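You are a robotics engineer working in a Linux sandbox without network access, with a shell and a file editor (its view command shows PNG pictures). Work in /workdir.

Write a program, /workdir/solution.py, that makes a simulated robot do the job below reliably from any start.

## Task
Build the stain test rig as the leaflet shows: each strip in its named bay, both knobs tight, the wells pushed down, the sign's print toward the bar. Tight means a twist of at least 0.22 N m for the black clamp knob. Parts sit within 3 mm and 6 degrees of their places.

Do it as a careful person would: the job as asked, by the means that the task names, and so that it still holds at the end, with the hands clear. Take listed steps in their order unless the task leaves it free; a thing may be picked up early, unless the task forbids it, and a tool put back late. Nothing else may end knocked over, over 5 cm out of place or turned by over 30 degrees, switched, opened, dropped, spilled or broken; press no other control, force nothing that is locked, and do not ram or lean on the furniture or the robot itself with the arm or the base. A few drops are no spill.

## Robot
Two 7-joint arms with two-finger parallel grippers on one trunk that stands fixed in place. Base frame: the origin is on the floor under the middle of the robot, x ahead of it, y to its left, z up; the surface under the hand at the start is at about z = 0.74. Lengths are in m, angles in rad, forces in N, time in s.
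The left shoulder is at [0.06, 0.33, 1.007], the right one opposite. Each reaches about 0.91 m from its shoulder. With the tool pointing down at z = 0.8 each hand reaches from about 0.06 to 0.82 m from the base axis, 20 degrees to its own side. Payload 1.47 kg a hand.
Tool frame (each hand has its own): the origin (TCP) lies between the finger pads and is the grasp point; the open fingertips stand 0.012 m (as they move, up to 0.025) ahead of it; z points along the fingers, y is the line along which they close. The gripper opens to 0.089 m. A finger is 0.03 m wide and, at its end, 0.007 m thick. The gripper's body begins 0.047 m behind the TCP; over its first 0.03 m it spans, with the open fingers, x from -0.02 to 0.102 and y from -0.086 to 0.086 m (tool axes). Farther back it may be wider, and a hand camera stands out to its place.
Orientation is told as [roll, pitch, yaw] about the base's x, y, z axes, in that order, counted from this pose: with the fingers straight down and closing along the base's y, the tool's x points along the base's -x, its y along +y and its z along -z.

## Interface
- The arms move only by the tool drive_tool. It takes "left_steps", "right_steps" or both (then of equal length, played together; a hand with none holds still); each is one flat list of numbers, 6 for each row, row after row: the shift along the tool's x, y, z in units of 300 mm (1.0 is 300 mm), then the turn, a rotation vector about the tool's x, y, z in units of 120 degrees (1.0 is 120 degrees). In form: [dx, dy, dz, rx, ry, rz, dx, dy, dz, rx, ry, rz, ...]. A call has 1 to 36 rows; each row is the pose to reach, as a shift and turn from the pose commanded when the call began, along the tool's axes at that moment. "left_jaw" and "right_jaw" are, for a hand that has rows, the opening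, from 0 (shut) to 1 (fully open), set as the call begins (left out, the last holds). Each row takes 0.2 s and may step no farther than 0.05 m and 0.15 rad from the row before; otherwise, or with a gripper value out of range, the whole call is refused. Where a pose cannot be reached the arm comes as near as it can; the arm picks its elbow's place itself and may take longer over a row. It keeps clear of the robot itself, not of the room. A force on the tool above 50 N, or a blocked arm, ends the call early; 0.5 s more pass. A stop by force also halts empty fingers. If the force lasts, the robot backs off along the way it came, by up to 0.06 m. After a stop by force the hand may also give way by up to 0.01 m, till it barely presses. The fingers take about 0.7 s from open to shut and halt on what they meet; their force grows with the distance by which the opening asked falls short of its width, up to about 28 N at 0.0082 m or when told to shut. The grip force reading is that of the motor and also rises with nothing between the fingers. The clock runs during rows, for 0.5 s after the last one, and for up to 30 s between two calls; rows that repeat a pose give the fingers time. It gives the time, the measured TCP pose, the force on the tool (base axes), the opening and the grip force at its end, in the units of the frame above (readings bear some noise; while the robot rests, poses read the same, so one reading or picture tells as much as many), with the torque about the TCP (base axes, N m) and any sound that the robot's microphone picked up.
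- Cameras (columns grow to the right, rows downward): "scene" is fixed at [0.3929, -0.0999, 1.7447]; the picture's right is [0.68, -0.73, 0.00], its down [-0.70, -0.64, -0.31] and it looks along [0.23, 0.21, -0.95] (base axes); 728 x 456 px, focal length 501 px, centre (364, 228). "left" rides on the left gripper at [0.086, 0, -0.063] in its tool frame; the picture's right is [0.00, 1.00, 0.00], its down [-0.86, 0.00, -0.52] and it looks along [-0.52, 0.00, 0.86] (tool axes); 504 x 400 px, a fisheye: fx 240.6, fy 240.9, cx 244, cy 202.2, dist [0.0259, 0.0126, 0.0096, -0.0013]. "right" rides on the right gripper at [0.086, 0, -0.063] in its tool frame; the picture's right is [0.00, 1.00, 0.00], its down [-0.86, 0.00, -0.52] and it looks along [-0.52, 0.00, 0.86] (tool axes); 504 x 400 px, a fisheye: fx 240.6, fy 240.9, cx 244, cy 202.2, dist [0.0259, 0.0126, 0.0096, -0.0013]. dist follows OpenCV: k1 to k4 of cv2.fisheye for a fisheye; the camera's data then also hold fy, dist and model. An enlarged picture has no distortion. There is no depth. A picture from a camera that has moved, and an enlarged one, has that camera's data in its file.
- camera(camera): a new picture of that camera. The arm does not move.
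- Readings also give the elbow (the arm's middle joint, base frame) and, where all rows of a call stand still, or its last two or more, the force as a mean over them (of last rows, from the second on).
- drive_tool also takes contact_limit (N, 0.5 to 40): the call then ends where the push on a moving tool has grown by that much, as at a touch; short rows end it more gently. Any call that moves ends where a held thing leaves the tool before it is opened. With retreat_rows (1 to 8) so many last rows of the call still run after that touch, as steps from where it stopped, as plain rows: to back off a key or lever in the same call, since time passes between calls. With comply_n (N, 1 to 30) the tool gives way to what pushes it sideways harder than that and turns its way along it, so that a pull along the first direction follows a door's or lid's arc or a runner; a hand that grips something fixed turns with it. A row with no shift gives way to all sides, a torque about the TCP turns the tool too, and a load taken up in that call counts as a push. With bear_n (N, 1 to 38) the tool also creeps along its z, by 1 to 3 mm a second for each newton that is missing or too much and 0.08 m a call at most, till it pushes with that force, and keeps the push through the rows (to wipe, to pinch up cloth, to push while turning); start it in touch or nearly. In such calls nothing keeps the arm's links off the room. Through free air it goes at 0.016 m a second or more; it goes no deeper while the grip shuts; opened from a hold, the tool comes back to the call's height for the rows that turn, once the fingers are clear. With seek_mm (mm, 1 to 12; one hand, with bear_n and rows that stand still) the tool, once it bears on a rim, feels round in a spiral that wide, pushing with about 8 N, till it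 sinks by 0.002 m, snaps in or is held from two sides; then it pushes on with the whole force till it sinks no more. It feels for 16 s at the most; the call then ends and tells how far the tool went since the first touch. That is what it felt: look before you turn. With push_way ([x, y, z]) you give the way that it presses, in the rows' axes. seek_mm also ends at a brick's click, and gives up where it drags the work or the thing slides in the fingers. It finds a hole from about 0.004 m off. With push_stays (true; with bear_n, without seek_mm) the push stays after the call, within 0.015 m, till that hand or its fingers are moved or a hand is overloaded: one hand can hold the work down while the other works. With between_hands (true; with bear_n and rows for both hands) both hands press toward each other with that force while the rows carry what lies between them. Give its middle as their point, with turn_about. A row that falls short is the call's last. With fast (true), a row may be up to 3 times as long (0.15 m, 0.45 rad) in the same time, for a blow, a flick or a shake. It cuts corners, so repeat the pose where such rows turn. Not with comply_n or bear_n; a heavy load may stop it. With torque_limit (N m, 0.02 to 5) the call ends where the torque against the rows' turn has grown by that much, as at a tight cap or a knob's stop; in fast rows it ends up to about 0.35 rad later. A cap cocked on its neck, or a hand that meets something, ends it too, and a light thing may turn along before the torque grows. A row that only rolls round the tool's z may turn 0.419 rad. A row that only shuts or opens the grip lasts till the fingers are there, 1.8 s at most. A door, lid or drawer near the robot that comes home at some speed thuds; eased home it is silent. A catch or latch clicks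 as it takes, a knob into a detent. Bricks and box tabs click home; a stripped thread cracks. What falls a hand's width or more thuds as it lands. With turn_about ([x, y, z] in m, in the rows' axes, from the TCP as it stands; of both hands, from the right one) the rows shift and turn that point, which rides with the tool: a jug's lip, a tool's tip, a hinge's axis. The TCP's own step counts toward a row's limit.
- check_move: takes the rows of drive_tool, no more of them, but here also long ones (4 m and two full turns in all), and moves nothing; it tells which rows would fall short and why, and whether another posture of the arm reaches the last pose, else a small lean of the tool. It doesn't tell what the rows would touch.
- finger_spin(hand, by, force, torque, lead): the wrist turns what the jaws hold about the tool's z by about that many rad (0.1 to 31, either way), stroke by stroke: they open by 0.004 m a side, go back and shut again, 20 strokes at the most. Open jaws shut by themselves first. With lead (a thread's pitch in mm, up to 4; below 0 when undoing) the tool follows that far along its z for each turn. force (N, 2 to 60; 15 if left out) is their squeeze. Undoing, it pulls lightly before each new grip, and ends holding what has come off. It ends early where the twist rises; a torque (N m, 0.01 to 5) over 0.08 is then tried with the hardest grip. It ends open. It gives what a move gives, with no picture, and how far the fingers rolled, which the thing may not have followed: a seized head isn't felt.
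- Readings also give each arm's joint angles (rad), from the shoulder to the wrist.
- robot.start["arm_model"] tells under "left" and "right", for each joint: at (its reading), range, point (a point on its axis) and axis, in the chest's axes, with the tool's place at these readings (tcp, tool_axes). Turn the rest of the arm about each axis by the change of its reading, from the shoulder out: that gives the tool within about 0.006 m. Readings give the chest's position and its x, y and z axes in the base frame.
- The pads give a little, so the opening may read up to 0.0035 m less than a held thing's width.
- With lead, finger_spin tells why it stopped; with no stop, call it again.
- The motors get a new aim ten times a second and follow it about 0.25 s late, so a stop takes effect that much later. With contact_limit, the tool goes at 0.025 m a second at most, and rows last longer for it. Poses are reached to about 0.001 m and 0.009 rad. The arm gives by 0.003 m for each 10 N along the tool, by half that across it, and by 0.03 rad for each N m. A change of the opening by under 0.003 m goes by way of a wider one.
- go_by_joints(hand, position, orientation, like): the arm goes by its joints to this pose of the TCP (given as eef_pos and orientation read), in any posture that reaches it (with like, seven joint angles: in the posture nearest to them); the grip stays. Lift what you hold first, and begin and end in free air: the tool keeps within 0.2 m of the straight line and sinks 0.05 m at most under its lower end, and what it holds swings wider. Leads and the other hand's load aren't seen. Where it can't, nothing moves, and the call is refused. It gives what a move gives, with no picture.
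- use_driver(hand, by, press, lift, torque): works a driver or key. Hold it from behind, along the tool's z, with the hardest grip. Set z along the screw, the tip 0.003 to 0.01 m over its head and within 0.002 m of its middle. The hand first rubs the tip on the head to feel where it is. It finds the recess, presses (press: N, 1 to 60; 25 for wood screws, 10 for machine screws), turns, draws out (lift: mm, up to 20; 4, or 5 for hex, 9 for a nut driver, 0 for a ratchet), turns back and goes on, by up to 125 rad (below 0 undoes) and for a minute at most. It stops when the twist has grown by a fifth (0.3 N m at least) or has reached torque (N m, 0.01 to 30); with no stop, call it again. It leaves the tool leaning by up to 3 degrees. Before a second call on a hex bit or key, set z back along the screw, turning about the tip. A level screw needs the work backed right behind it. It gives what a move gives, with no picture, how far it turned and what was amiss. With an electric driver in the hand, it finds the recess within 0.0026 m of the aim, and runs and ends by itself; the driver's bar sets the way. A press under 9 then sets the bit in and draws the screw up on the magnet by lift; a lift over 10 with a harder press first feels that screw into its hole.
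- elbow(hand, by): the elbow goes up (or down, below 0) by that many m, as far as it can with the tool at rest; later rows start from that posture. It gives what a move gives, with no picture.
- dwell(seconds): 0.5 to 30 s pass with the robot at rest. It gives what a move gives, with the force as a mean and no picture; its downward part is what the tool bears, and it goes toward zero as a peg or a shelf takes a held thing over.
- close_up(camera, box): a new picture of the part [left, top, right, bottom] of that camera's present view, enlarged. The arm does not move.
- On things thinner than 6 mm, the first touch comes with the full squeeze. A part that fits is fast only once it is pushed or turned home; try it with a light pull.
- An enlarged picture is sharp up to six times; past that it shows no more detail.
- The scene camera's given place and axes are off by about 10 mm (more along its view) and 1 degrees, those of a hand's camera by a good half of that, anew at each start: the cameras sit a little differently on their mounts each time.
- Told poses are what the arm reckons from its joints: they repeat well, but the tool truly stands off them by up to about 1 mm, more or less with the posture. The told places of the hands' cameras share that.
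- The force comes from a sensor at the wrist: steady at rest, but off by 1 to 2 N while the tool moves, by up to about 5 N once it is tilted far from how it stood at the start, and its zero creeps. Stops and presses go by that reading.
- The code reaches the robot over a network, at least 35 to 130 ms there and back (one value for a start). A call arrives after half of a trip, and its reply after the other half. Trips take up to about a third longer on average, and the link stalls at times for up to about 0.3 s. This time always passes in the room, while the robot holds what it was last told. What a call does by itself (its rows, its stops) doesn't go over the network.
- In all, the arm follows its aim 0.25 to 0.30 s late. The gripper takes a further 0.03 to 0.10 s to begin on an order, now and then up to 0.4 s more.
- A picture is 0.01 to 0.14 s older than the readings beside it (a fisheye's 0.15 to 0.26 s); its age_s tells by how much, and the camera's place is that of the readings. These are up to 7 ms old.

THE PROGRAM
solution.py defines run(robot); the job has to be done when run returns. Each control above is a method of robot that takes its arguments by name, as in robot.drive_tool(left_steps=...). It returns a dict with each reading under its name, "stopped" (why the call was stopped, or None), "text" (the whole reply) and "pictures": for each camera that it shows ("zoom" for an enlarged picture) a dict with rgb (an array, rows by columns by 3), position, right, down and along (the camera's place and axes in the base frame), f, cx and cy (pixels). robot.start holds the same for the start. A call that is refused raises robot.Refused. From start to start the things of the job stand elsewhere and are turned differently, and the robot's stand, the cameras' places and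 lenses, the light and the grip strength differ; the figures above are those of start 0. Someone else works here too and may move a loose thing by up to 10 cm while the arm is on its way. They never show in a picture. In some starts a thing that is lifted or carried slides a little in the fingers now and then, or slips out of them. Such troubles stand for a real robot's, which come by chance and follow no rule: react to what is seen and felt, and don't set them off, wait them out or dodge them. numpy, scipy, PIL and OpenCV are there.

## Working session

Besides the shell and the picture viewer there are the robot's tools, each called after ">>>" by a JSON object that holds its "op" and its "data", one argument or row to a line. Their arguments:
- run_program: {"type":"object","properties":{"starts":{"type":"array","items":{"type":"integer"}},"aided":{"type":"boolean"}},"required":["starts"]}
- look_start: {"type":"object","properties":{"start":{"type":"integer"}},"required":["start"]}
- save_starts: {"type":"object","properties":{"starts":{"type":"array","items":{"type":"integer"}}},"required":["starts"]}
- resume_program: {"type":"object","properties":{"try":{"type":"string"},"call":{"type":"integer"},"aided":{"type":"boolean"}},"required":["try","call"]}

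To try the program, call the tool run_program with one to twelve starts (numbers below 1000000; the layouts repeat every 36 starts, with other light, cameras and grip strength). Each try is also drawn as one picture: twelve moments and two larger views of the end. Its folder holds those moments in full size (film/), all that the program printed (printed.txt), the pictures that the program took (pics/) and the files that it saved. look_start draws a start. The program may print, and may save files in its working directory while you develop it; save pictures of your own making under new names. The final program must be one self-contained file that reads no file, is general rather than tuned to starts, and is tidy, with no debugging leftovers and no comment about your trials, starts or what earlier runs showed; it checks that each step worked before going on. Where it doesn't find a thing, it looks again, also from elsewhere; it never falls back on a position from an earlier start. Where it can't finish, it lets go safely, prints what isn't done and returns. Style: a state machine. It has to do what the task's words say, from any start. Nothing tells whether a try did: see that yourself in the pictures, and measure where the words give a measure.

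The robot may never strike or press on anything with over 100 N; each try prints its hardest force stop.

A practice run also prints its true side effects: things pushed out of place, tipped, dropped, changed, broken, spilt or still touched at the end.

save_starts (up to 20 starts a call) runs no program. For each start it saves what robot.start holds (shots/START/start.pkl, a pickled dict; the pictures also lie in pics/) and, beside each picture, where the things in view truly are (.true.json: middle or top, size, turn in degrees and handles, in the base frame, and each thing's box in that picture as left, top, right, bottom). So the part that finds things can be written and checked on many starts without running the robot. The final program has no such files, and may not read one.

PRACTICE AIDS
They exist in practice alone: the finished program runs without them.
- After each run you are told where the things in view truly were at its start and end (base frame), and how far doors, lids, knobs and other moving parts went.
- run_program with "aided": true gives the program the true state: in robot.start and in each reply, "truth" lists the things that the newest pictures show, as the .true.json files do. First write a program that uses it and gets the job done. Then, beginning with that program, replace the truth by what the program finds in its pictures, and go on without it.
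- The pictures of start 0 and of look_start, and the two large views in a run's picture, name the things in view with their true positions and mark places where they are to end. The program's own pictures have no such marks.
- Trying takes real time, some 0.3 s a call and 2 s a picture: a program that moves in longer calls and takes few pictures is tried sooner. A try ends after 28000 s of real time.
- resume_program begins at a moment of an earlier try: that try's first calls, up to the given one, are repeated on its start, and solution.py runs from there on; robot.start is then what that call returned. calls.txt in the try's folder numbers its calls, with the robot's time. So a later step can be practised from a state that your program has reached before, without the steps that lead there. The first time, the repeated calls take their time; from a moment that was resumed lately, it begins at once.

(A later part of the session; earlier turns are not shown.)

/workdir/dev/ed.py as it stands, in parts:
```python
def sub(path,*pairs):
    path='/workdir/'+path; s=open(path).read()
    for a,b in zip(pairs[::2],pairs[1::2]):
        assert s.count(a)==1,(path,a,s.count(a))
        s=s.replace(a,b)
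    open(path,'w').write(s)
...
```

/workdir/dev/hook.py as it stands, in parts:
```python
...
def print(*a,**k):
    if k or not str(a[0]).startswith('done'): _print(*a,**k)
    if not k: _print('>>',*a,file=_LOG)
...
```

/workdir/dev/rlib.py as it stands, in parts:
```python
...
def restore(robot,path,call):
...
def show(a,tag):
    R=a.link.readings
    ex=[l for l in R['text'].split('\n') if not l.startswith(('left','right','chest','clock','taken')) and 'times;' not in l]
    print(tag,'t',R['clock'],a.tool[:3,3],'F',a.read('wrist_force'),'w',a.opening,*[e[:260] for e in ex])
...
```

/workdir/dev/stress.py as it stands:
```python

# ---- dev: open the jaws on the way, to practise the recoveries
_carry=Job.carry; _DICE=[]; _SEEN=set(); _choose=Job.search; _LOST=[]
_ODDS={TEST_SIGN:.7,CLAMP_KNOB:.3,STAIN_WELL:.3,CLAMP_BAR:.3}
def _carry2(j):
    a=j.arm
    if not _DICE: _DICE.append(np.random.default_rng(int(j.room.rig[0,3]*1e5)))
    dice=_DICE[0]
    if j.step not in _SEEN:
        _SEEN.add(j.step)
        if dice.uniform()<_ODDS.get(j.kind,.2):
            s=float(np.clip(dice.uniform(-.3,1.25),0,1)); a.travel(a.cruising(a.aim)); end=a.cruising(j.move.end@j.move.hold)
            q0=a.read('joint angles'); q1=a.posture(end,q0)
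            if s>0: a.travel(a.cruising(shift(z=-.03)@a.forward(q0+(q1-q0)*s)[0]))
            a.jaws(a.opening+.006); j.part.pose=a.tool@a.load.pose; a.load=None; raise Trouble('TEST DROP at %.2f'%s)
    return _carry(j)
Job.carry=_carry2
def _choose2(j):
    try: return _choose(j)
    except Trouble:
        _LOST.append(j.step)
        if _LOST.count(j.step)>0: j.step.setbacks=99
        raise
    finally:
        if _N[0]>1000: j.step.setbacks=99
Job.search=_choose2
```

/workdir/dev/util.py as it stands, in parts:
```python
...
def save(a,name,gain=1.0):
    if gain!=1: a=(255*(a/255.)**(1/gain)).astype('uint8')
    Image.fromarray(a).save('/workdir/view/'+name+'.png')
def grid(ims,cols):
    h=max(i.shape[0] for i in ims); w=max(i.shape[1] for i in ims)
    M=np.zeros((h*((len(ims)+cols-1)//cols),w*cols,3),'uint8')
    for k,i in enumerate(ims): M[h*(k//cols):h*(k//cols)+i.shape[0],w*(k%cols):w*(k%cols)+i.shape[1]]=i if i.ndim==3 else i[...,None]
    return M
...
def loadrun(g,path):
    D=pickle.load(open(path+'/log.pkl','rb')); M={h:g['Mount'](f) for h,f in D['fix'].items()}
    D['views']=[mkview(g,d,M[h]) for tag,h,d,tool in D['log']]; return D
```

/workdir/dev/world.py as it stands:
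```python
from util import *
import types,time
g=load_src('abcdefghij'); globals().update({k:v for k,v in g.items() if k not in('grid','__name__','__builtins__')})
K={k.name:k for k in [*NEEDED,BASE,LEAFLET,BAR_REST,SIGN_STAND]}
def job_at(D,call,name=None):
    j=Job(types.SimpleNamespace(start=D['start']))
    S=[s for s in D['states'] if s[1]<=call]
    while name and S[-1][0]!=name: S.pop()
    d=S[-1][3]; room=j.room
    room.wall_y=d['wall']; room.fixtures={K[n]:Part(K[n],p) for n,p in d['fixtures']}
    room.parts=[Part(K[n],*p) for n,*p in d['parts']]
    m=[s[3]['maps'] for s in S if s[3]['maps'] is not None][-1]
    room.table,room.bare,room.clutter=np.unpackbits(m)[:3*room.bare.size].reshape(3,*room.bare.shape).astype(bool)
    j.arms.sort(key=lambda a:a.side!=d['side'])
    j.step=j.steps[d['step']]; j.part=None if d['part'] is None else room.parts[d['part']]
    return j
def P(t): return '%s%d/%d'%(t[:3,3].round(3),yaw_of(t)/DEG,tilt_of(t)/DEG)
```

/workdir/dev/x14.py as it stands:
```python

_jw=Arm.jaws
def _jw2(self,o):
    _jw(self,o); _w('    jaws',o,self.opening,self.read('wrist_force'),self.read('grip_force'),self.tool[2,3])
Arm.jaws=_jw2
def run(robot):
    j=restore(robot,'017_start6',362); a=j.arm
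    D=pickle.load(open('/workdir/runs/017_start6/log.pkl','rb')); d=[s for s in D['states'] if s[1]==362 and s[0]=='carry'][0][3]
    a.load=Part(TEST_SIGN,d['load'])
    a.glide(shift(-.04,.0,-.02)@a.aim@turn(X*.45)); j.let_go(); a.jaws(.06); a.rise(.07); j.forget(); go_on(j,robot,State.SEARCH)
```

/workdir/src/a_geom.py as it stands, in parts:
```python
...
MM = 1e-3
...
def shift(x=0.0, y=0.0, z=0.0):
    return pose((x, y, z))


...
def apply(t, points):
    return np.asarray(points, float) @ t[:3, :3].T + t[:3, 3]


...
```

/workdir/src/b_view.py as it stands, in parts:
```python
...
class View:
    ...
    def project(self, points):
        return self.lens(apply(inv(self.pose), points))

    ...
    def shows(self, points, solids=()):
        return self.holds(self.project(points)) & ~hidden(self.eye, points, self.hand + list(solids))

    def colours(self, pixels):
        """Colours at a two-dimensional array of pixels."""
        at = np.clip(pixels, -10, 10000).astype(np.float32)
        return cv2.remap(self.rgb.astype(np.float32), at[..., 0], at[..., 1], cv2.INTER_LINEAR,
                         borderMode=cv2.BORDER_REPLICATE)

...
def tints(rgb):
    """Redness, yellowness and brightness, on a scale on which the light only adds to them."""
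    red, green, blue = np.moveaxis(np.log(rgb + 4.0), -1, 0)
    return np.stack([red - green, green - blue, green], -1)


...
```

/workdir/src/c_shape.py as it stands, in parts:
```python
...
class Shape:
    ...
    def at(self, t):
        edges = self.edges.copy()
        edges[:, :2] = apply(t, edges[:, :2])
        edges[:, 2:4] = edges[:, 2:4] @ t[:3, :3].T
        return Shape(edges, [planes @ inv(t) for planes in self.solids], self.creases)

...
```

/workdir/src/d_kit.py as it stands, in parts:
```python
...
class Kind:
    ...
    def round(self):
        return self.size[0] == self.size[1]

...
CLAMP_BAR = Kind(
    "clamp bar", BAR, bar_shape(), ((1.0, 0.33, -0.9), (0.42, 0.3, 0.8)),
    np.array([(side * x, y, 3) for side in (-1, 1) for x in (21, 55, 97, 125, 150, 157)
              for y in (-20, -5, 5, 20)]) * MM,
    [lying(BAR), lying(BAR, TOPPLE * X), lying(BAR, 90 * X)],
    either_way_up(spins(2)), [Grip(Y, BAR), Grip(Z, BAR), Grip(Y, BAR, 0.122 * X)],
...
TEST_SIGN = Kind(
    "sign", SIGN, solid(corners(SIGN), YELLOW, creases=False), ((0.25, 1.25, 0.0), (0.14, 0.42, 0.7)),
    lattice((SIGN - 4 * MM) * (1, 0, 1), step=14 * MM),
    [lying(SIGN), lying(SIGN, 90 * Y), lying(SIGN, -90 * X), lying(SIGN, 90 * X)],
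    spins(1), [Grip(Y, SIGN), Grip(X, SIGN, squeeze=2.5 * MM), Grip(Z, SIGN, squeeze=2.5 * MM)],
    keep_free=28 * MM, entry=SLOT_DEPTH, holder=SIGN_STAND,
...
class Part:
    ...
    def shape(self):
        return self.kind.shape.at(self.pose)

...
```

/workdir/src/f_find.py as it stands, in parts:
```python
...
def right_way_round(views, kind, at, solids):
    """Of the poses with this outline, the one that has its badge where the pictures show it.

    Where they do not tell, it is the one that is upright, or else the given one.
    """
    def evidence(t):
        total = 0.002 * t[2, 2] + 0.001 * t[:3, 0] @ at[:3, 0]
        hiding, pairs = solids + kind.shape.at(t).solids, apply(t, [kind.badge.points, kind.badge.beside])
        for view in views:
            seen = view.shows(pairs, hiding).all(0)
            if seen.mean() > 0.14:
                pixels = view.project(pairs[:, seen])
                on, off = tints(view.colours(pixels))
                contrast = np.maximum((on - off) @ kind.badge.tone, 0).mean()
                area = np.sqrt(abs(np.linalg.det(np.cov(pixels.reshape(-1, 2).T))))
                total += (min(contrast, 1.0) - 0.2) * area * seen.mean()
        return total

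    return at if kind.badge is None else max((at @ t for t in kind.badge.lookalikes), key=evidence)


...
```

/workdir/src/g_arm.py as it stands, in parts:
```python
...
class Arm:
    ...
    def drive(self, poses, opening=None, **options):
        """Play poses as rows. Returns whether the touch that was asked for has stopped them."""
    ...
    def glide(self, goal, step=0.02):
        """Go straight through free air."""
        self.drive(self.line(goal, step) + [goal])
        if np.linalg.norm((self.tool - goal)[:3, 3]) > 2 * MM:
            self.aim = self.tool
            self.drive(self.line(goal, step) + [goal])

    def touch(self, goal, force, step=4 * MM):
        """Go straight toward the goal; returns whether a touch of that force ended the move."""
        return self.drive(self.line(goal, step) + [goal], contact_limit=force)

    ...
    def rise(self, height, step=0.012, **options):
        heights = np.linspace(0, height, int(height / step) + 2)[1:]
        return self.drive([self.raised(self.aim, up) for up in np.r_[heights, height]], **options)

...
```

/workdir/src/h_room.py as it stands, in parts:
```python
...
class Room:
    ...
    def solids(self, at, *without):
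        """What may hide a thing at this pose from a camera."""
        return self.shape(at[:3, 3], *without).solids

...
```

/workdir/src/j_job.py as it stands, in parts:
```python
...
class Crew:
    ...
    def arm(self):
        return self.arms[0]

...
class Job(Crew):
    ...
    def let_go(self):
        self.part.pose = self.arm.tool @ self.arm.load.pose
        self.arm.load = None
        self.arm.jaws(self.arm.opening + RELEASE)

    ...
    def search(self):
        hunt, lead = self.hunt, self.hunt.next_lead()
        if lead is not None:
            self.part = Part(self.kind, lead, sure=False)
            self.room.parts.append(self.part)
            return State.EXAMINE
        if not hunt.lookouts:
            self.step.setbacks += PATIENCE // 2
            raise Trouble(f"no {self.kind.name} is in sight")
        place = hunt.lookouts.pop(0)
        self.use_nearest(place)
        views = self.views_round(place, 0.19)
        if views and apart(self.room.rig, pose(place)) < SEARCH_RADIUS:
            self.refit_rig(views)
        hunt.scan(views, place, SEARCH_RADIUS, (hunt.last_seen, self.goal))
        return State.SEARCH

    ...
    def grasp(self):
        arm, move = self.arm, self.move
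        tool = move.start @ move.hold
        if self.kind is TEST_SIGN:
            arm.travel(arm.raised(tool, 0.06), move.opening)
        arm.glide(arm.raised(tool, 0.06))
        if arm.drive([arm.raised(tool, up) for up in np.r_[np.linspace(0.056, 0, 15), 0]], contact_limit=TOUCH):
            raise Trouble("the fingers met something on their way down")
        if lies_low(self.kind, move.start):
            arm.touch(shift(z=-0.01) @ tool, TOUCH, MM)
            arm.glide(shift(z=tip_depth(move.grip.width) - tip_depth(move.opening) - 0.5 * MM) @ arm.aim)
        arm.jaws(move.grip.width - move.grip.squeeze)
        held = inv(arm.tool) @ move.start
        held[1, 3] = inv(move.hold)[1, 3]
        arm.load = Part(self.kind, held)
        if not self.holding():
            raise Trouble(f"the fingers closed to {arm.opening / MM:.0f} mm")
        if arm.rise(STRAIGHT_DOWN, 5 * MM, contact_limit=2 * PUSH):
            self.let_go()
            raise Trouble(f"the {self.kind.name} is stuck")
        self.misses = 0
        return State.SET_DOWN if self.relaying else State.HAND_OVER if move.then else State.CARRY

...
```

>>> {"op": "resume_program", "data": {
  "try": "017_start6",
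  "call": 362
}}

```text
start 6: the program ran to its end; ended at 1015 s after 84 calls; force stops 0; side effects: none; picture: runs/024_start6/film.png
truly, at the start (base frame, m): test rig base middle [0.492, 0.02, 0.773], turned 12.0 degrees; plastic test strip middle [0.49, 0.369, 0.752], turned 174.0 degrees; pine test strip middle [0.641, 0.445, 0.752], turned 57.0 degrees; composite test strip middle [0.474, 0.2, 0.752], turned 97.0 degrees; red clamp bar middle [0.743, -0.005, 0.757], turned -90.0 degrees; white stain well middle [0.505, -0.156, 0.758], turned 117.0 degrees; white stain well middle [0.739, -0.248, 0.758], turned -20.0 degrees; white stain well middle [0.613, -0.155, 0.758], turned 47.0 degrees; yellow test sign middle [0.613, 0.289, 0.782], turned -84.0 degrees; black clamp knob middle [0.452, -0.225, 0.751], turned 108.0 degrees; black clamp knob middle [0.694, -0.403, 0.751], turned -76.0 degrees; pine card stand middle [0.612, 0.288, 0.752], turned -84.0 degrees; east letter tile middle [0.543, -0.48, 0.75], turned -170.0 degrees; pine bar rest middle [0.743, -0.005, 0.746], turned -90.0 degrees
truly, at the end (base frame, m): test rig base middle [0.491, 0.02, 0.773], turned 12.0 degrees; plastic test strip middle [0.418, -0.001, 0.767], turned 11.0 degrees; pine test strip middle [0.493, 0.014, 0.767], turned 12.0 degrees; composite test strip middle [0.567, 0.03, 0.767], turned 12.0 degrees; red clamp bar middle [0.492, 0.015, 0.785], turned 12.0 degrees; white stain well middle [0.418, 0.0, 0.798], turned -147.0 degrees; white stain well middle [0.566, 0.031, 0.798], turned 25.0 degrees; white stain well middle [0.491, 0.016, 0.798], turned 68.0 degrees; yellow test sign middle [0.478, 0.084, 0.785], turned 12.0 degrees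; black clamp knob middle [0.355, -0.014, 0.801], turned 145.0 degrees; black clamp knob middle [0.629, 0.043, 0.801], turned -60.0 degrees; east letter tile middle [0.543, -0.48, 0.75], turned -170.0 degrees; orange compass point middle [0.551, -0.56, 0.75], turned 86.0 degrees; pine card stand middle [0.611, 0.288, 0.752], turned -84.0 degrees; cream compass point middle [0.556, -0.639, 0.75], turned -82.0 degrees; south letter tile middle [0.633, -0.48, 0.75], turned 5.0 degrees
The rig is built.
```

```bash
cd /workdir && grep -v "refit_rig\|pin_down\|fit seated" runs/024_start6/trace.txt | cut -c1-170; cat > dev/v13.py <<'E'
from world import *
D=loadrun(g,'/workdir/runs/024_start6'); a=[s for s in D['states'] if s[0]=='hand_over'][0]
ims=[D['views'][a[2]].rgb,D['views'][a[2]+1].rgb]
kind=CLAMP_BAR
D=loadrun(g,f'/workdir/runs/023_start27'); S=D['states']
a=[s for s in S if s[0]=='check' and s[3]['step']==3][0]; j=job_at(D,a[1],'check'); at=j.goal; solids=j.room.solids(at,j.part)
for t in [at@t for t in kind.badge.lookalikes]:
    o=[]
    for view in D['views'][a[2]:a[2]+2]:
        hiding, pairs = solids + kind.shape.at(t).solids, apply(t, [kind.badge.points, kind.badge.beside])
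        seen = view.shows(pairs, hiding).all(0)
        if seen.mean()>.14:
            px=view.project(pairs[:, seen]); on, off = tints(view.colours(px)); c=np.maximum((on - off) @ kind.badge.tone, 0).mean()
            o+=[seen.mean(),c,np.sqrt(abs(np.linalg.det(np.cov(px.reshape(-1,2).T))))]
    print(np.round(o,2))
ims.append(D['views'][a[2]+1].rgb)
save(grid(ims,3),'v13')
E
python dev/v13.py
```

```text
    jaws 0.011300000000000001 0.0108 [ 0.1  0.5 -2.7] 0.0 0.8007
    jaws 0.06 0.06 [ 0.1  0.4 -2.7] 0.0 0.8007
SEARCH call 5 view 0 left [0.4568 0.2368 0.8703] 0.06
    jaws 0.0888 0.0888 [ 0.3  0.4 -2.6] 0.1 0.8703
    fallen 0.99[0.46  0.266 0.741]164/88 0.99[0.46  0.266 0.741]164/89 0.99[0.46  0.266 0.741]164/89
SEARCH call 15 view 3 left [0.4535 0.2656 0.9302] 0.0888
EXAMINE call 15 view 3 left [0.4535 0.2656 0.9302] 0.0888
    -> [0.46  0.266 0.741]164/90 sure
CHOOSE call 27 view 9 left [0.4601 0.2662 0.8468] 0.0888
    plan left offer slants 0 48 open 89 cost 1.37 [0.46  0.266 0.741]164/90 [ 0.47  -0.051  0.9  ]-180/42 cpu 0.1
APPROACH call 27 view 9 left [0.4601 0.2662 0.8468] 0.0888
    fit approach sign v [9] sup 1.00 seen 1.00 [ 0.4 -0.3 -0.1] [ 0.  -0.1  1.2]
GRASP call 30 view 10 left [0.46   0.2653 0.8467] 0.0888
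    call 35 drive_tool t 932.0 stopped in row 8 (left hand): the force on the tool changed by as much   [0.4598, 0.2656, 0.7523] [-0.7, -0.3, 0.2] 0.0888
    jaws 0.0775 0.0801 [-0.2 -0.7  2.7] 4.7 0.7555
HAND_OVER call 38 view 10 left [0.4594 0.2658 0.7905] 0.0801
    jaws 0.019 0.0192 [-0.4 -0.1 -0.2] 0.1 1.0203
    fit measure_hold sign v [10] sup 0.95 seen 0.76 [0.  0.1 1.4] [-0.2 -0.3  0.1]
    fit measure_hold sign v [10] sup 0.95 seen 0.76 [-0.   0.1  1.4] [-0.2 -0.3  0.1]
    fit measure_hold sign v [10] sup 0.95 seen 0.76 [-0.   0.1  1.4] [-0.2 -0.3  0.1]
    jaws 0 0.0027 [-0.2 -2.1 -0.6] 25.4 0.9185
    jaws 0.0961 0.0888 [-0.6 -2.3 -0.3] 0.0 0.9096
CARRY call 53 view 11 right [ 0.4702 -0.068   0.9185] 0.0027
    fit measure_hold sign v [11] sup 1.00 seen 0.60 [-0.1  0.4 -0.6] [-0.1  0.8  0. ]
    fit measure_hold sign v [11] sup 1.00 seen 0.59 [-0.1  0.4 -0.6] [-0.1  0.9  0. ]
    fit measure_hold sign v [11] sup 1.00 seen 0.59 [-0.1  0.4 -0.6] [-0.1  1.   0. ]
SEAT call 59 view 13 right [0.4774 0.0859 1.016 ] 0.0027
    fit measure_hold sign v [13] sup 1.00 seen 0.47 [-0.3 -0.3  0.1] [-0.1  0.6 -0.2]
    fit measure_hold sign v [13] sup 1.00 seen 0.60 [-0.4 -0.2  0.1] [0.  0.5 0.1]
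    fit measure_hold sign v [13] sup 1.00 seen 0.60 [-0.4 -0.2  0.1] [0.  0.5 0.1]
    call 65 drive_tool t 984.4 stopped in row 12 (right hand): the force on the tool changed by as mu   [0.4776, 0.086, 0.8105] [-0.5, -0.2, 0.5] 0.0027
    off aim touch 66 [0.6 0.6 4.4] [-2.5 -2.6  8.4]
    off aim jaws 67 [0.5 0.5 4.4] [-0.3 -0.3  0. ]
    jaws 0.010700000000000001 0.0108 [-0.3 -0.3  0. ] 0.1 0.8099
CHECK call 68 view 15 right [0.4785 0.0866 0.8755] 0.0108
    jaws 0.0888 0.0888 [-0.1 -0.3  0. ] 0.0 0.8754
>> done: sign in its slot, print toward the bar
CHOOSE call 73 view 17 right [0.4775 0.086  0.8845] 0.0888
INSPECT call 73 view 17 right [0.4775 0.086  0.8845] 0.0888
FINISH call 82 view 20 right [0.4922 0.0192 0.9251] 0.0888
RECOVER call 82 view 20 right [0.4922 0.0192 0.9251] 0.0888
>> The rig is built.
[ 0.2   0.43 42.12  0.2   0.32 20.21]
[ 0.25  0.41 94.63  0.25  0.29 49.12]
[   0.25    0.   2093.06    0.25    0.01    6.69]
[  0.25   0.01 275.47   0.25   0.   144.21]
[  0.25   0.   587.96   0.25   0.   290.6 ]
```

View /workdir/view/v13.png

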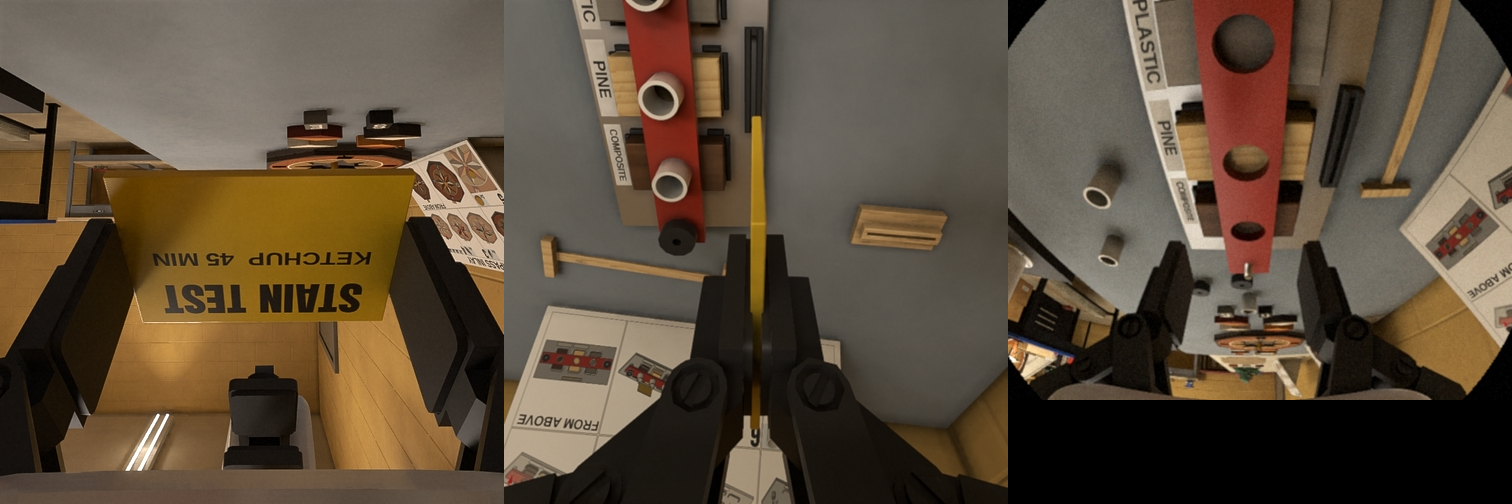

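```bash
cd /workdir && python - <<'E'
import sys; sys.path.insert(0,'dev')
from ed import *
sub('src/f_find.py','''    return at if kind.badge is None else max((at @ t for t in kind.badge.lookalikes), key=evidence)
''','''    if kind.badge is None or evidence(at) > 0.5:
        return at
    return max((at @ t for t in kind.badge.lookalikes), key=evidence)
''')
sub('src/j_job.py','''        arm.load = Part(self.kind, held)
''','''        arm.load = Part(self.kind, held)
        self.room.parts.remove(self.part)
''','''        self.arm.load = None
        self.arm.jaws''','''        self.room.parts.append(self.part)
        self.arm.load = None
        self.arm.jaws''')
sub('dev/stress.py',"a.load=None; raise","a.load=None; j.room.parts.append(j.part); raise")
sub('dev/x14.py',"    a.load=Part(TEST_SIGN,d['load'])\n","    a.load=Part(TEST_SIGN,d['load']); j.room.parts.remove(j.part)\n")
E
cat > dev/x15.py <<'E'

def run(robot):
    j=restore(robot,'017_start6',362); a=j.arm
    D=pickle.load(open('/workdir/runs/017_start6/log.pkl','rb')); d=[s for s in D['states'] if s[1]==362 and s[0]=='carry'][0][3]
    def sh(t): show(a,t+' off %s stopped=%s'%(((a.tool-a.aim)[:3,3]*1e3).round(1),bool(a.link.readings['stopped'])))
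    a.glide(shift(-.09,0,0)@a.aim); a.touch(shift(z=-.07)@a.aim,4); sh('touch')
    for dz in (3,4,5,6,9):
        a.touch(shift(z=-dz*MM)@a.aim,10,MM); sh('press %d'%dz)
        a.rise(.006); sh('up'); a.aim=a.tool; a.touch(shift(z=-.015)@a.aim,4,2*MM)
    try: a.drive([a.aim] * 2, bear_n=10, seek_mm=3, push_way=(-a.aim[2, :3]).tolist())
    except Trouble: pass
    sh('seek'); print([k for k in a.link.readings if not k.startswith(('left','right'))]); a.aim=a.tool; a.rise(.01); sh('up')
E
./mk.sh dev/hook.py dev/rlib.py dev/x15.py
```

```text
(no output)
```

>>> {"op": "resume_program", "data": {
  "try": "017_start6",
  "call": 362
}}

```text
start 6: the program ran to its end; ended at 925 s after 20 calls; force stops 0; side effects: rig card is still touched; picture: runs/025_start6/film.png
truly, at the start (base frame, m): test rig base middle [0.492, 0.02, 0.773], turned 12.0 degrees; plastic test strip middle [0.49, 0.369, 0.752], turned 174.0 degrees; pine test strip middle [0.641, 0.445, 0.752], turned 57.0 degrees; composite test strip middle [0.474, 0.2, 0.752], turned 97.0 degrees; red clamp bar middle [0.743, -0.005, 0.757], turned -90.0 degrees; white stain well middle [0.505, -0.156, 0.758], turned 117.0 degrees; white stain well middle [0.739, -0.248, 0.758], turned -20.0 degrees; white stain well middle [0.613, -0.155, 0.758], turned 47.0 degrees; yellow test sign middle [0.613, 0.289, 0.782], turned -84.0 degrees; black clamp knob middle [0.452, -0.225, 0.751], turned 108.0 degrees; black clamp knob middle [0.694, -0.403, 0.751], turned -76.0 degrees; pine card stand middle [0.612, 0.288, 0.752], turned -84.0 degrees; east letter tile middle [0.543, -0.48, 0.75], turned -170.0 degrees; pine bar rest middle [0.743, -0.005, 0.746], turned -90.0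 degrees
truly, at the end (base frame, m): test rig base middle [0.491, 0.02, 0.773], turned 12.0 degrees; plastic test strip middle [0.418, -0.001, 0.767], turned 11.0 degrees; pine test strip middle [0.493, 0.014, 0.767], turned 12.0 degrees; composite test strip middle [0.567, 0.03, 0.767], turned 12.0 degrees; red clamp bar middle [0.492, 0.015, 0.785], turned 12.0 degrees; white stain well middle [0.418, 0.0, 0.798], turned -147.0 degrees; white stain well middle [0.566, 0.031, 0.798], turned 25.0 degrees; white stain well middle [0.491, 0.016, 0.798], turned 68.0 degrees; yellow test sign middle [0.415, 0.258, 0.787], turned -4.0 degrees; black clamp knob middle [0.355, -0.014, 0.801], turned 145.0 degrees; black clamp knob middle [0.629, 0.043, 0.801], turned -60.0 degrees; pine card stand middle [0.611, 0.288, 0.752], turned -84.0 degrees; east letter tile middle [0.543, -0.48, 0.75], turned -170.0 degrees; orange compass point middle [0.551, -0.56, 0.75], turned 86.0 degrees; cream compass point middle [0.556, -0.639, 0.75], turned -82.0 degrees; pine bar rest middle [0.744, -0.005, 0.746], turned -90.0 degrees
touch off [0.2 0.3 0. ] stopped=True t 884.1 [0.4006 0.2382 0.7847] F [ 0.3  0.9 -1.5] w 0.0033 stopped in row 11 (left hand): the force on the tool changed by as much as was asked; the commanded pose now lies on the row's line, as far along as the tool got
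press 3 off [0.4 0.1 2.8] stopped=False t 885.7 [0.4008 0.238  0.7845] F [-1.2  2.1  6.9] w 0.0027
up off [ 0.6  0.1 -0.2] stopped=False t 886.8 [0.401  0.238  0.7875] F [ 0.2  1.1 -2.2] w 0.0033
press 4 off [-0.1 -0.5  0. ] stopped=True t 889.9 [0.4009 0.2375 0.7848] F [ 0.3  0.9 -1.2] w 0.0033 stopped in row 5 (left hand): the force on the tool changed by as much as was asked; the commanded pose now lies on the row's line, as far along as the tool got
up off [-0.3 -0.3 -0.4] stopped=False t 890.9 [0.4007 0.2377 0.7904] F [ 0.3  1.1 -2.3] w 0.0033
press 5 off [ 0.2 -0.4  0. ] stopped=True t 894.5 [0.4009 0.2373 0.7846] F [ 0.   1.3 -1. ] w 0.0033 stopped in row 6 (left hand): the force on the tool changed by as much as was asked; the commanded pose now lies on the row's line, as far along as the tool got
up off [ 0.3 -0.3 -0.2] stopped=False t 895.5 [0.401  0.2374 0.7904] F [ 0.3  1.1 -2.3] w 0.0033
press 6 off [ 0.2 -0.2  0. ] stopped=True t 899.1 [0.4012 0.2372 0.7847] F [-0.1  1.1 -0.9] w 0.0033 stopped in row 6 (left hand): the force on the tool changed by as much as was asked; the commanded pose now lies on the row's line, as far along as the tool got
up off [-0.   0.1 -0.5] stopped=False t 900.1 [0.401  0.2375 0.7902] F [ 0.1  1.1 -2.4] w 0.0033
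press 9 off [ 0.2 -0.5  0. ] stopped=True t 903.7 [0.4012 0.237  0.7848] F [ 0.1  1.1 -1.4] w 0.0033 stopped in row 6 (left hand): the force on the tool changed by as much as was asked; the commanded pose now lies on the row's line, as far along as the tool got
up off [ 0.2 -0.6 -0.4] stopped=False t 904.7 [0.4012 0.2369 0.7904] F [ 0.4  1.1 -2.2] w 0.0033
seek off [ 0.9 -3.1  0. ] stopped=False t 923.8 [0.4021 0.2338 0.7846] F [1.2 1.7 5.5] w 0.0033 the left tool went since the first touch: [0.0008, -0.0031, -0.0001]
['stopped', 'text', 'clock', 'chest position', 'chest axes', 'pictures', 'arm_model', 'stopped in row 11 (left hand)', 'stopped in row 4 (left hand)', 'stopped in row 5 (left hand)', 'stopped in row 6 (left hand)', 'the left tool went since the first touch']
up off [-1.6  0.7 -3.1] stopped=False t 924.8 [0.4004 0.2345 0.7915] F [ 0.1  0.9 -2.4] w 0.0033
```

```bash
cd /workdir && ls src dev && wc -l src/* && cat mk.sh && cat src/g_arm.py
```

```text
dev:
arm0.py
data.py
drops.py
ed.py
f1.py
f2.py
fallsa.pkl
fallsb.pkl
fix006.pkl
hook.py
k2.py
k3.py
kin0.py
m1.pkl
m1.py
m10.py
m11.py
m2.py
m3.py
m4.py
m5.py
m6.py
m7.py
m8.py
m9.py
meas.py
mont.py
p1.py
p2.py
p3.py
p4.py
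r1.py
rlib.py
s21.py
s22.py
state2.pkl
stress.py
sum.py
t1.py
tab.py
util.py
v1.py
v10.py
v11.py
v12.py
v13.py
v2.py
v3.py
v4.py
v5.py
v6.py
v7.py
v8.py
v9.py
world.py
x1.py
x10.py
x11.py
x12.py
x13.py
x14.py
x15.py
x2.py
x3.py
x4.py
x5.py
x6.py
x7.py
x8.py
x9.py
xlib.py

src:
a_geom.py
b_view.py
c_shape.py
d_kit.py
e_fit.py
f_find.py
f_gfall.py
g_arm.py
h_room.py
i_plan.py
j_job.py
    94 src/a_geom.py
   135 src/b_view.py
   101 src/c_shape.py
   206 src/d_kit.py
   157 src/e_fit.py
   122 src/f_find.py
   160 src/f_gfall.py
   405 src/g_arm.py
   187 src/h_room.py
   240 src/i_plan.py
   513 src/j_job.py
  2320 total
#!/bin/bash
# ./mk.sh [extra files]: build solution.py
cd /workdir; cat src/[a-z]_*.py "$@" > solution.py; python -c "
import runpy; runpy.run_path('solution.py')"; rm -f trace.txt
# ------------------------------------------------------------------ the arms

FULL_OPEN = 0.0888
RELEASE = 8 * MM                # the jaws open by this much to let go
SHOULDER_Y = 0.33
UPPER_ARM, UPPER_KINK = 0.2977, 0.1773
FOREARM, FOREARM_KINK = 0.3512, 0.2225
WRIST_OUT, WRIST_BACK = 0.076, 0.2468
STRETCH = 0.646                 # farthest that the wrist is taken from the shoulder
BULGE = 0.15                    # the forearm stands out to the left of the elbow by this much
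ROLL_RANGE = 2.8
PARKING = {"left": (0.33, 0.3, 1.02), "right": (0.3, -0.5, 1.02)}


class Trouble(Exception):
    """A step did not work as it should."""


class NoWay(Trouble):
    """A move is not possible, and the arm has not set out."""


def tip_depth(opening):
    """How far the fingertips stand ahead of the TCP."""
    return np.interp(opening / MM, (0, 20, 36, 50, 70, 89), (25, 25.3, 24.6, 22.9, 18.8, 12.4)) * MM


def hand_boxes(opening):
    """Fingers, links, body, camera and wrist as (low, high) corners in the tool frame."""
    w, d = opening / 2 / MM, tip_depth(opening) / MM
    finger = [((-15.5, w, d - 17), (15.5, w + 7.5, d)),
              ((-15.5, w, d - 41), (15.5, w + 13, d - 16)),
              ((-17, w, -50), (17, w + 21, d - 39)),
              ((-20, 0, -80), (20, w + 42, -47))]
    other = [((a[0], -b[1], a[2]), (b[0], -a[1], b[2])) for a, b in finger]
    rest = [((-40, -60, -150), (40, 60, -52)),
            ((40, -25, -110), (120, 25, -66)),
            ((70, -22, -66), (105, 22, -46)),
            ((-55, -55, -290), (55, 55, -150))]
    return np.array(finger + other + rest) * MM


def box_corners(boxes):
    return np.vstack([corners(high - low, (high + low) / 2) for low, high in boxes])


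def box_planes(low, high):
    return np.vstack([np.column_stack([np.eye(3), -high]), np.column_stack([-np.eye(3), low])])


def gap(tool, opening, points, load=None, upright=1.0):
    """The distance, up to 40 mm, from the hand and its load to the points; height counts `upright` times."""
    bodies = [(tool, hand_boxes(opening))]
    if load is not None:
        bodies.append((tool @ load.pose, np.outer((-0.5, 0.5), load.kind.size)[None]))
    least = 0.04
    for t, boxes in bodies:
        local = apply(inv(t), points)
        local = local[((local > boxes[:, 0].min(0) - least) & (local < boxes[:, 1].max(0) + least)).all(1), None]
        ways = (local - np.clip(local, boxes[:, 0], boxes[:, 1])) @ t[:3, :3].T * (1, 1, upright)
        least = np.linalg.norm(ways, axis=-1).min(initial=least)
    return least


def angle_about(a, b, axis):
    return np.arctan2(np.linalg.det([a, b, axis]), a @ b - (a @ axis) * (b @ axis))


def cross(a, b):
    return np.array([a[1] * b[2] - a[2] * b[1], a[2] * b[0] - a[0] * b[2], a[0] * b[1] - a[1] * b[0]])


def between(a, b, share):
    step = inv(a) @ b
    return a @ pose(step[:3, 3] * share, rot(rotvec(step) * share))


class Link:
    """The robot, and its newest readings."""

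    def __init__(self, robot):
        self.robot, self.readings = robot, dict(robot.start)

    def call(self, control, **arguments):
        try:
            reply = getattr(self.robot, control)(**arguments)
        except self.robot.Refused as refusal:
            raise NoWay(f"{control} was refused: {refusal}") from None
        self.readings.update(reply)
        return reply


class Arm:
    """One arm with its hand and camera. `aim` is the pose that it was last told to take."""

    def __init__(self, link, side, room):
        self.link, self.side, self.room = link, side, room
        start = link.readings
        model = start["arm_model"][side]
        chest = pose(start["chest position"], np.transpose(start["chest axes"]))
        u, _, vt = np.linalg.svd(np.transpose(model["tool_axes"]))
        self.model = (np.array(model["at"]), apply(chest, model["point"]),
                      unit(model["axis"]) @ chest[:3, :3].T, chest @ pose(model["tcp"], u @ vt))
        self.limits = np.transpose(model["range"]) + np.array([[0.15], [-0.15]])
        self.limits[:, 6] = -ROLL_RANGE, ROLL_RANGE
        self.shoulder = self.model[1][0]
        self.signs = np.where(np.arange(7) % 2, 1, np.sign(self.model[2][0][2]))
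        parked = next(place for other, place in PARKING.items() if other != side)
        self.neighbour = np.linspace(self.shoulder * (1, -1, 1), parked, 3)
        self.refused = []           # joint angles to which the robot found no way
        self.mount = Mount()
        self.finder = View(start["pictures"][side], self.mount)
        self.camera = inv(self.tool) @ self.finder.told
        self.aim = self.tool
        self.load = None

    def read(self, name):
        return np.array(self.link.readings[f"{self.side}_{name}"])

    @property
    def tool(self):
        axes = Rotation.from_euler("xyz", self.read("orientation")).as_matrix() @ TOOL_DOWN
        return pose(self.read("eef_pos"), axes)

    @property
    def opening(self):
        return float(self.read("grip_width"))

    # kinematics

    def frame(self, place, pointing, swivel=0.0):
        """The shoulder-to-wrist vector, the elbow's hinge, the forearm's axis and the wrist's way out."""
        forearm = unit((place - self.shoulder) * (1, 1, 0))
        for _ in range(5):
            out = unit(forearm - pointing * (forearm @ pointing))
            wrist = place - WRIST_BACK * pointing - WRIST_OUT * out - self.shoulder
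            span = np.linalg.norm(wrist)
            hinge = rot(wrist / span * swivel) @ unit(cross(Z, wrist))
            bend = np.arccos(np.clip((FOREARM ** 2 + span ** 2 - UPPER_ARM ** 2) / (2 * FOREARM * span), -1, 1))
            forearm = rot(hinge * (bend + FOREARM_KINK)) @ wrist / span
        return wrist, hinge, forearm, out

    def pose_at(self, place, roll, pointing=-Z):
        """The tool pose at which the last joint stands at about `roll`; at 0 the camera is outermost."""
        place, pointing = np.asarray(place, float), unit(pointing)
        x = rot(pointing * roll) @ self.frame(place, pointing)[3]
        return pose(place, np.column_stack([x, cross(pointing, x), pointing]))

    def roll_of(self, t):
        return angle_about(self.frame(t[:3, 3], t[:3, 2])[3], t[:3, 0], t[:3, 2])

    def raised(self, t, height):
        """The pose that much higher, at first along the pads, and drawn in as far as the reach requires."""
        t = shift(*-t[:2, 1] * t[2, 1] * min(height, 0.025), height) @ t
        for _ in range(3):
            wrist = self.frame(t[:3, 3], t[:3, 2])[0]
            beyond = np.linalg.norm(wrist) - STRETCH
            if beyond > 0:
                t = pose(-(beyond + 2 * MM) * unit(wrist * (1, 1, 0))) @ t
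        return t

    def forward(self, joints):
        """The tool's pose, and how far to the left the arm stands out."""
        at, points, axes, tool = self.model
        t, places, ways = np.eye(4), [], []
        for point, axis, change in zip(points, axes, joints - at):
            places.append(apply(t, point))
            ways.append(t[:3, :3] @ axis)
            spin = rot(axis * change)
            t = t @ pose(point - spin @ point, spin)
        elbow, wrist, hinge = places[3], places[4], ways[3]
        left = max(elbow[1] + 0.07, elbow[1] + BULGE * hinge[1],
                   (elbow[1] + wrist[1]) / 2 + BULGE * hinge[1], wrist[1] + 0.12)
        return t @ tool, left

    def posture(self, goal, near=np.zeros(7)):
        """Joint angles for a pose, with the elbow up and clear of the wall and the parked arm, or None."""
        for swivel in (0.0, 0.15, 0.3, 0.45, 0.6, 0.8):
            wrist, hinge, forearm, out = self.frame(goal[:3, 3], goal[:3, 2], swivel)
            span = np.linalg.norm(wrist)
            beside = np.array([[self.shoulder + wrist], [apply(goal, -WRIST_BACK * Z)]]) - self.neighbour
            if not 0.19 < span < STRETCH or np.linalg.norm(beside[..., :2], axis=-1).min() < 0.18:
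                return None
            lift = np.arccos((UPPER_ARM ** 2 + span ** 2 - FOREARM ** 2) / (2 * UPPER_ARM * span))
            upper = rot(-hinge * (lift + UPPER_KINK)) @ wrist / span
            pointing = goal[:3, 2]
            knuckle = cross(out, pointing)
            options = [self.signs * (angle_about(Y, pivot, Z), angle_about(Z, upper, pivot),
                                     angle_about(pivot, hinge, upper),
                                     angle_about(upper, forearm, hinge) % (2 * np.pi),
                                     angle_about(hinge, knuckle, forearm),
                                     angle_about(forearm, pointing, knuckle),
                                     angle_about(out, goal[:3, 0], pointing))
                       for pivot in np.outer((1, -1), unit(cross(Z, upper)))]
            options = [q for q in options if (q > self.limits[0]).all() and (q < self.limits[1]).all()]
            if not options:
                return None
            joints = min(options, key=lambda q: np.abs(q - near).sum() + np.abs(q).sum())
            reached, left = self.forward(joints)
            if np.abs(reached - goal).max() > 0.012 or joints[5] < 0.2:
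                return None
            if left < self.room.wall_y - 0.04:
                return joints
        return None

    # moves

    def drive(self, poses, opening=None, **options):
        """Play poses as rows. Returns whether the touch that was asked for has stopped them."""
        steps = [inv(self.aim) @ p for p in poses]
        options[f"{self.side}_steps"] = [
            float(v) for s in steps for v in np.r_[s[:3, 3] / 0.3, rotvec(s) / (120 * DEG)]]
        if opening is not None:
            options[f"{self.side}_jaw"] = float(np.clip(opening / FULL_OPEN, 0, 1))
        stopped = self.link.call("drive_tool", **options)["stopped"]
        if not stopped:
            self.aim = poses[-1]
            return False
        way = poses[-1][:3, 3] - self.aim[:3, 3]
        if "row's line" in stopped and way @ way > 1e-8:
            self.aim = between(self.aim, poses[-1], (self.tool - self.aim)[:3, 3] @ way / (way @ way))
        else:
            self.aim = self.tool
        if "as was asked" not in stopped:
            raise Trouble(stopped)
        return True

    def line(self, goal, step):
        change = inv(self.aim) @ goal
        count = int(max(np.linalg.norm(change[:3, 3]) / step, np.linalg.norm(rotvec(change)) / 0.1)) + 1
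        count = min(count, 34)
        return [between(self.aim, goal, (k + 1) / count) for k in range(count)]

    def glide(self, goal, step=0.02):
        """Go straight through free air."""
        self.drive(self.line(goal, step) + [goal])
        if np.linalg.norm((self.tool - goal)[:3, 3]) > 2 * MM:
            self.aim = self.tool
            self.drive(self.line(goal, step) + [goal])

    def touch(self, goal, force, step=4 * MM):
        """Go straight toward the goal; returns whether a touch of that force ended the move."""
        return self.drive(self.line(goal, step) + [goal], contact_limit=force)

    def seek(self, force):
        """Bear down on a rim and feel round until the load sinks in."""
        try:
            self.drive([self.aim] * 2, bear_n=force, seek_mm=3, push_way=(-self.aim[2, :3]).tolist())
        except Trouble as end:
            if "left the tool" in str(end):
                raise
        self.aim = self.tool

    def rise(self, height, step=0.012, **options):
        heights = np.linspace(0, height, int(height / step) + 2)[1:]
        return self.drive([self.raised(self.aim, up) for up in np.r_[heights, height]], **options)

    def jaws(self, opening):
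        self.drive([self.aim] * 3, opening)

    def outline(self, t):
        """The corner points of the hand at a pose, and of its load, which may slide toward the fingertips."""
        points = box_corners(hand_boxes(self.opening))
        if self.load is not None:
            load = apply(self.load.pose, corners(self.load.kind.size))
            slide = np.clip(tip_depth(self.opening) - load[:, 2].min() - 0.012, 0, 0.02)
            points = np.vstack([points, load, load + slide * Z])
        return apply(t, points)

    def cruising(self, t):
        return self.raised(t, max(0.0, self.room.cruise_z - self.outline(t)[:, 2].min()))

    def sweeps_clear(self, start, end):
        """Whether going evenly from one set of joint angles to another keeps off everything."""
        path = [self.forward(start + (end - start) * share) for share in np.linspace(0, 1, 17)]
        if max(left for _, left in path) > max(path[0][1] + 0.002, self.room.wall_y - 0.025):
            return False
        places = np.array([t[:3, 3] for t, _ in path])
        if np.linalg.norm(places - np.linspace(places[0], places[-1], len(path)), axis=1).max() > 0.16:
            return False
        if places[:, 2].min() < min(places[0, 2], places[-1, 2]) - 0.035:
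            return False
        if min(self.outline(t)[:, 2].min() for t, _ in path) < self.room.cruise_z - 0.012:
            return False
        tall = self.room.tall_points()
        gaps = [gap(t, self.opening, tall, self.load) for t, _ in path]
        return min(gaps) >= min(0.025, gaps[0] - 0.003, gaps[-1] - 0.003)

    def detours(self, start, goal, count=160):
        """Poses in free air between two others, straying ever farther from the direct way."""
        dice, tall = np.random.default_rng(0), self.room.tall_points()
        rolls = self.roll_of(start), self.roll_of(goal)
        for stray in np.sqrt(np.linspace(0, 1, count)):
            share = np.clip(0.5 + stray * dice.uniform(-0.7, 0.7), 0, 1)
            mean = start + share * (goal - start)
            place = mean[:3, 3] + stray * dice.uniform((-0.16, -0.16, 0), (0.16, 0.16, 0.12))
            pointing = mean[:3, 2] + stray * dice.uniform((-0.4, -0.4, -1.2), (0.4, 0.4, 0.2))
            via = self.cruising(self.pose_at(place, np.interp(share, (0, 1), rolls), pointing))
            if gap(via, self.opening, tall, self.load) > 0.03:
                yield via

    def route(self, start, joints, goal):
        """The shortest chain of poses, each with its joint angles, that leads clear to the goal, or None."""
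        end = self.posture(goal, joints)
        if end is None:
            return None
        if self.sweeps_clear(joints, end):
            return [(goal, end)]
        stops = [(start, joints), (goal, end)] + [(t, self.posture(t, end)) for t in self.detours(start, goal)]
        stops = [stop for stop in stops if stop[1] is not None]
        angles = np.array([q for _, q in stops])
        lengths = 1 + np.linalg.norm(angles - angles[:, None], axis=-1)
        clear = cache(lambda a, b: self.sweeps_clear(angles[a], angles[b]))
        while (before := dijkstra(lengths, indices=0, return_predecessors=True)[1])[1] >= 0:
            path = [1]
            while path[0]:
                path.insert(0, before[path[0]])
            blocked = next((leg for leg in zip(path, path[1:]) if not clear(*leg)), None)
            if blocked is None:
                return [stops[k] for k in path[1:]]
            lengths[blocked] = 0
        return None

    def swing(self, goal, joints, halvings=2):
        """Go by the joints, in shorter stretches if the robot finds no way for the whole."""
        angles = Rotation.from_matrix(goal[:3, :3] @ TOOL_DOWN).as_euler("xyz")
        try:
            stopped = self.link.call("go_by_joints", hand=self.side, position=goal[:3, 3].tolist(),
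                                     orientation=angles.tolist(), like=joints.tolist())["stopped"]
        except NoWay:
            if not halvings:
                raise
            middle = (self.read("joint angles") + joints) / 2
            self.swing(self.forward(middle)[0], middle, halvings - 1)
            self.swing(goal, joints, halvings - 1)
            return
        self.aim = self.tool if stopped else goal
        if stopped:
            raise Trouble(stopped)

    def travel(self, goal, opening=None):
        """Go up, set the jaws, and go across above the parts and down to the goal."""
        missing = (self.cruising(self.aim) - self.aim)[2, 3]
        if missing > MM:
            self.rise(missing)
        if opening is not None and abs(opening - self.opening) > MM:
            self.jaws(opening)
        legs = self.route(self.aim, self.read("joint angles"), self.cruising(goal))
        if legs is None:
            raise NoWay(f"the {self.side} arm has no clear way to {np.round(goal[:3, 3], 2)}")
        try:
            for t, joints in legs:
                self.swing(t, joints)
        except NoWay:
            self.refused.append(legs[-1][1])
            raise
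        self.glide(goal)

    def spin(self, angle, torque):
        """Turn what is between the fingers along its thread; returns how far, and whether up to that torque."""
        reply = self.link.call("finger_spin", hand=self.side, by=float(angle), torque=torque,
                               lead=float(np.sign(angle)) * THREAD_PITCH / MM)
        self.aim = self.tool
        if reply["stopped"] and "torque asked for" not in reply["stopped"]:
            raise Trouble(reply["stopped"])
        return reply["fingers rolled"], bool(reply["stopped"])

    def withdraw(self):
        """Open, back out along the fingers, and park."""
        self.jaws(self.opening + 2 * RELEASE)
        self.glide(self.aim @ shift(z=-0.07))
        self.park()

    def park(self):
        if np.linalg.norm(self.aim[:3, 3] - PARKING[self.side]) > 0.01:
            self.travel(self.pose_at(PARKING[self.side], 1.2 * np.sign(self.shoulder[1])))

    # pictures

    def can_hover(self, t):
        return self.posture(t) is not None and gap(t, FULL_OPEN, self.room.tall_points()) > 0.03

    def station(self, place, height, roll):
        """A pose from which the camera has a good view of a place, or None."""
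        inward = unit((0.35 - place[0], self.shoulder[1] / 3 - place[1], 0))
        for back in np.arange(0, 0.3, 0.04):
            t = self.cruising(self.pose_at(place + height * Z + back * inward, roll, -0.5 * Z - back * inward))
            if self.can_hover(t):
                return t
        return None

    def look(self, points=None):
        """A picture from this hand, enlarged on the points if there are any."""
        tool = self.tool
        hand = [box_planes(low - MM, high + MM) @ inv(tool) for low, high in hand_boxes(self.opening)[:9]]
        if points is None:
            return View(self.link.call("camera", camera=self.side)["pictures"][self.side], self.mount, hand)
        self.finder.told = tool @ self.camera
        pixels = self.finder.project(points)
        low = np.clip(pixels.min(0) - 10, 0, self.finder.size - 60)
        high = np.clip(pixels.max(0) + 10, low + 60, self.finder.size)
        reply = self.link.call("close_up", camera=self.side, box=[int(v) for v in np.r_[low, high]])
        return View(reply["pictures"]["zoom"], self.mount, hand)
```

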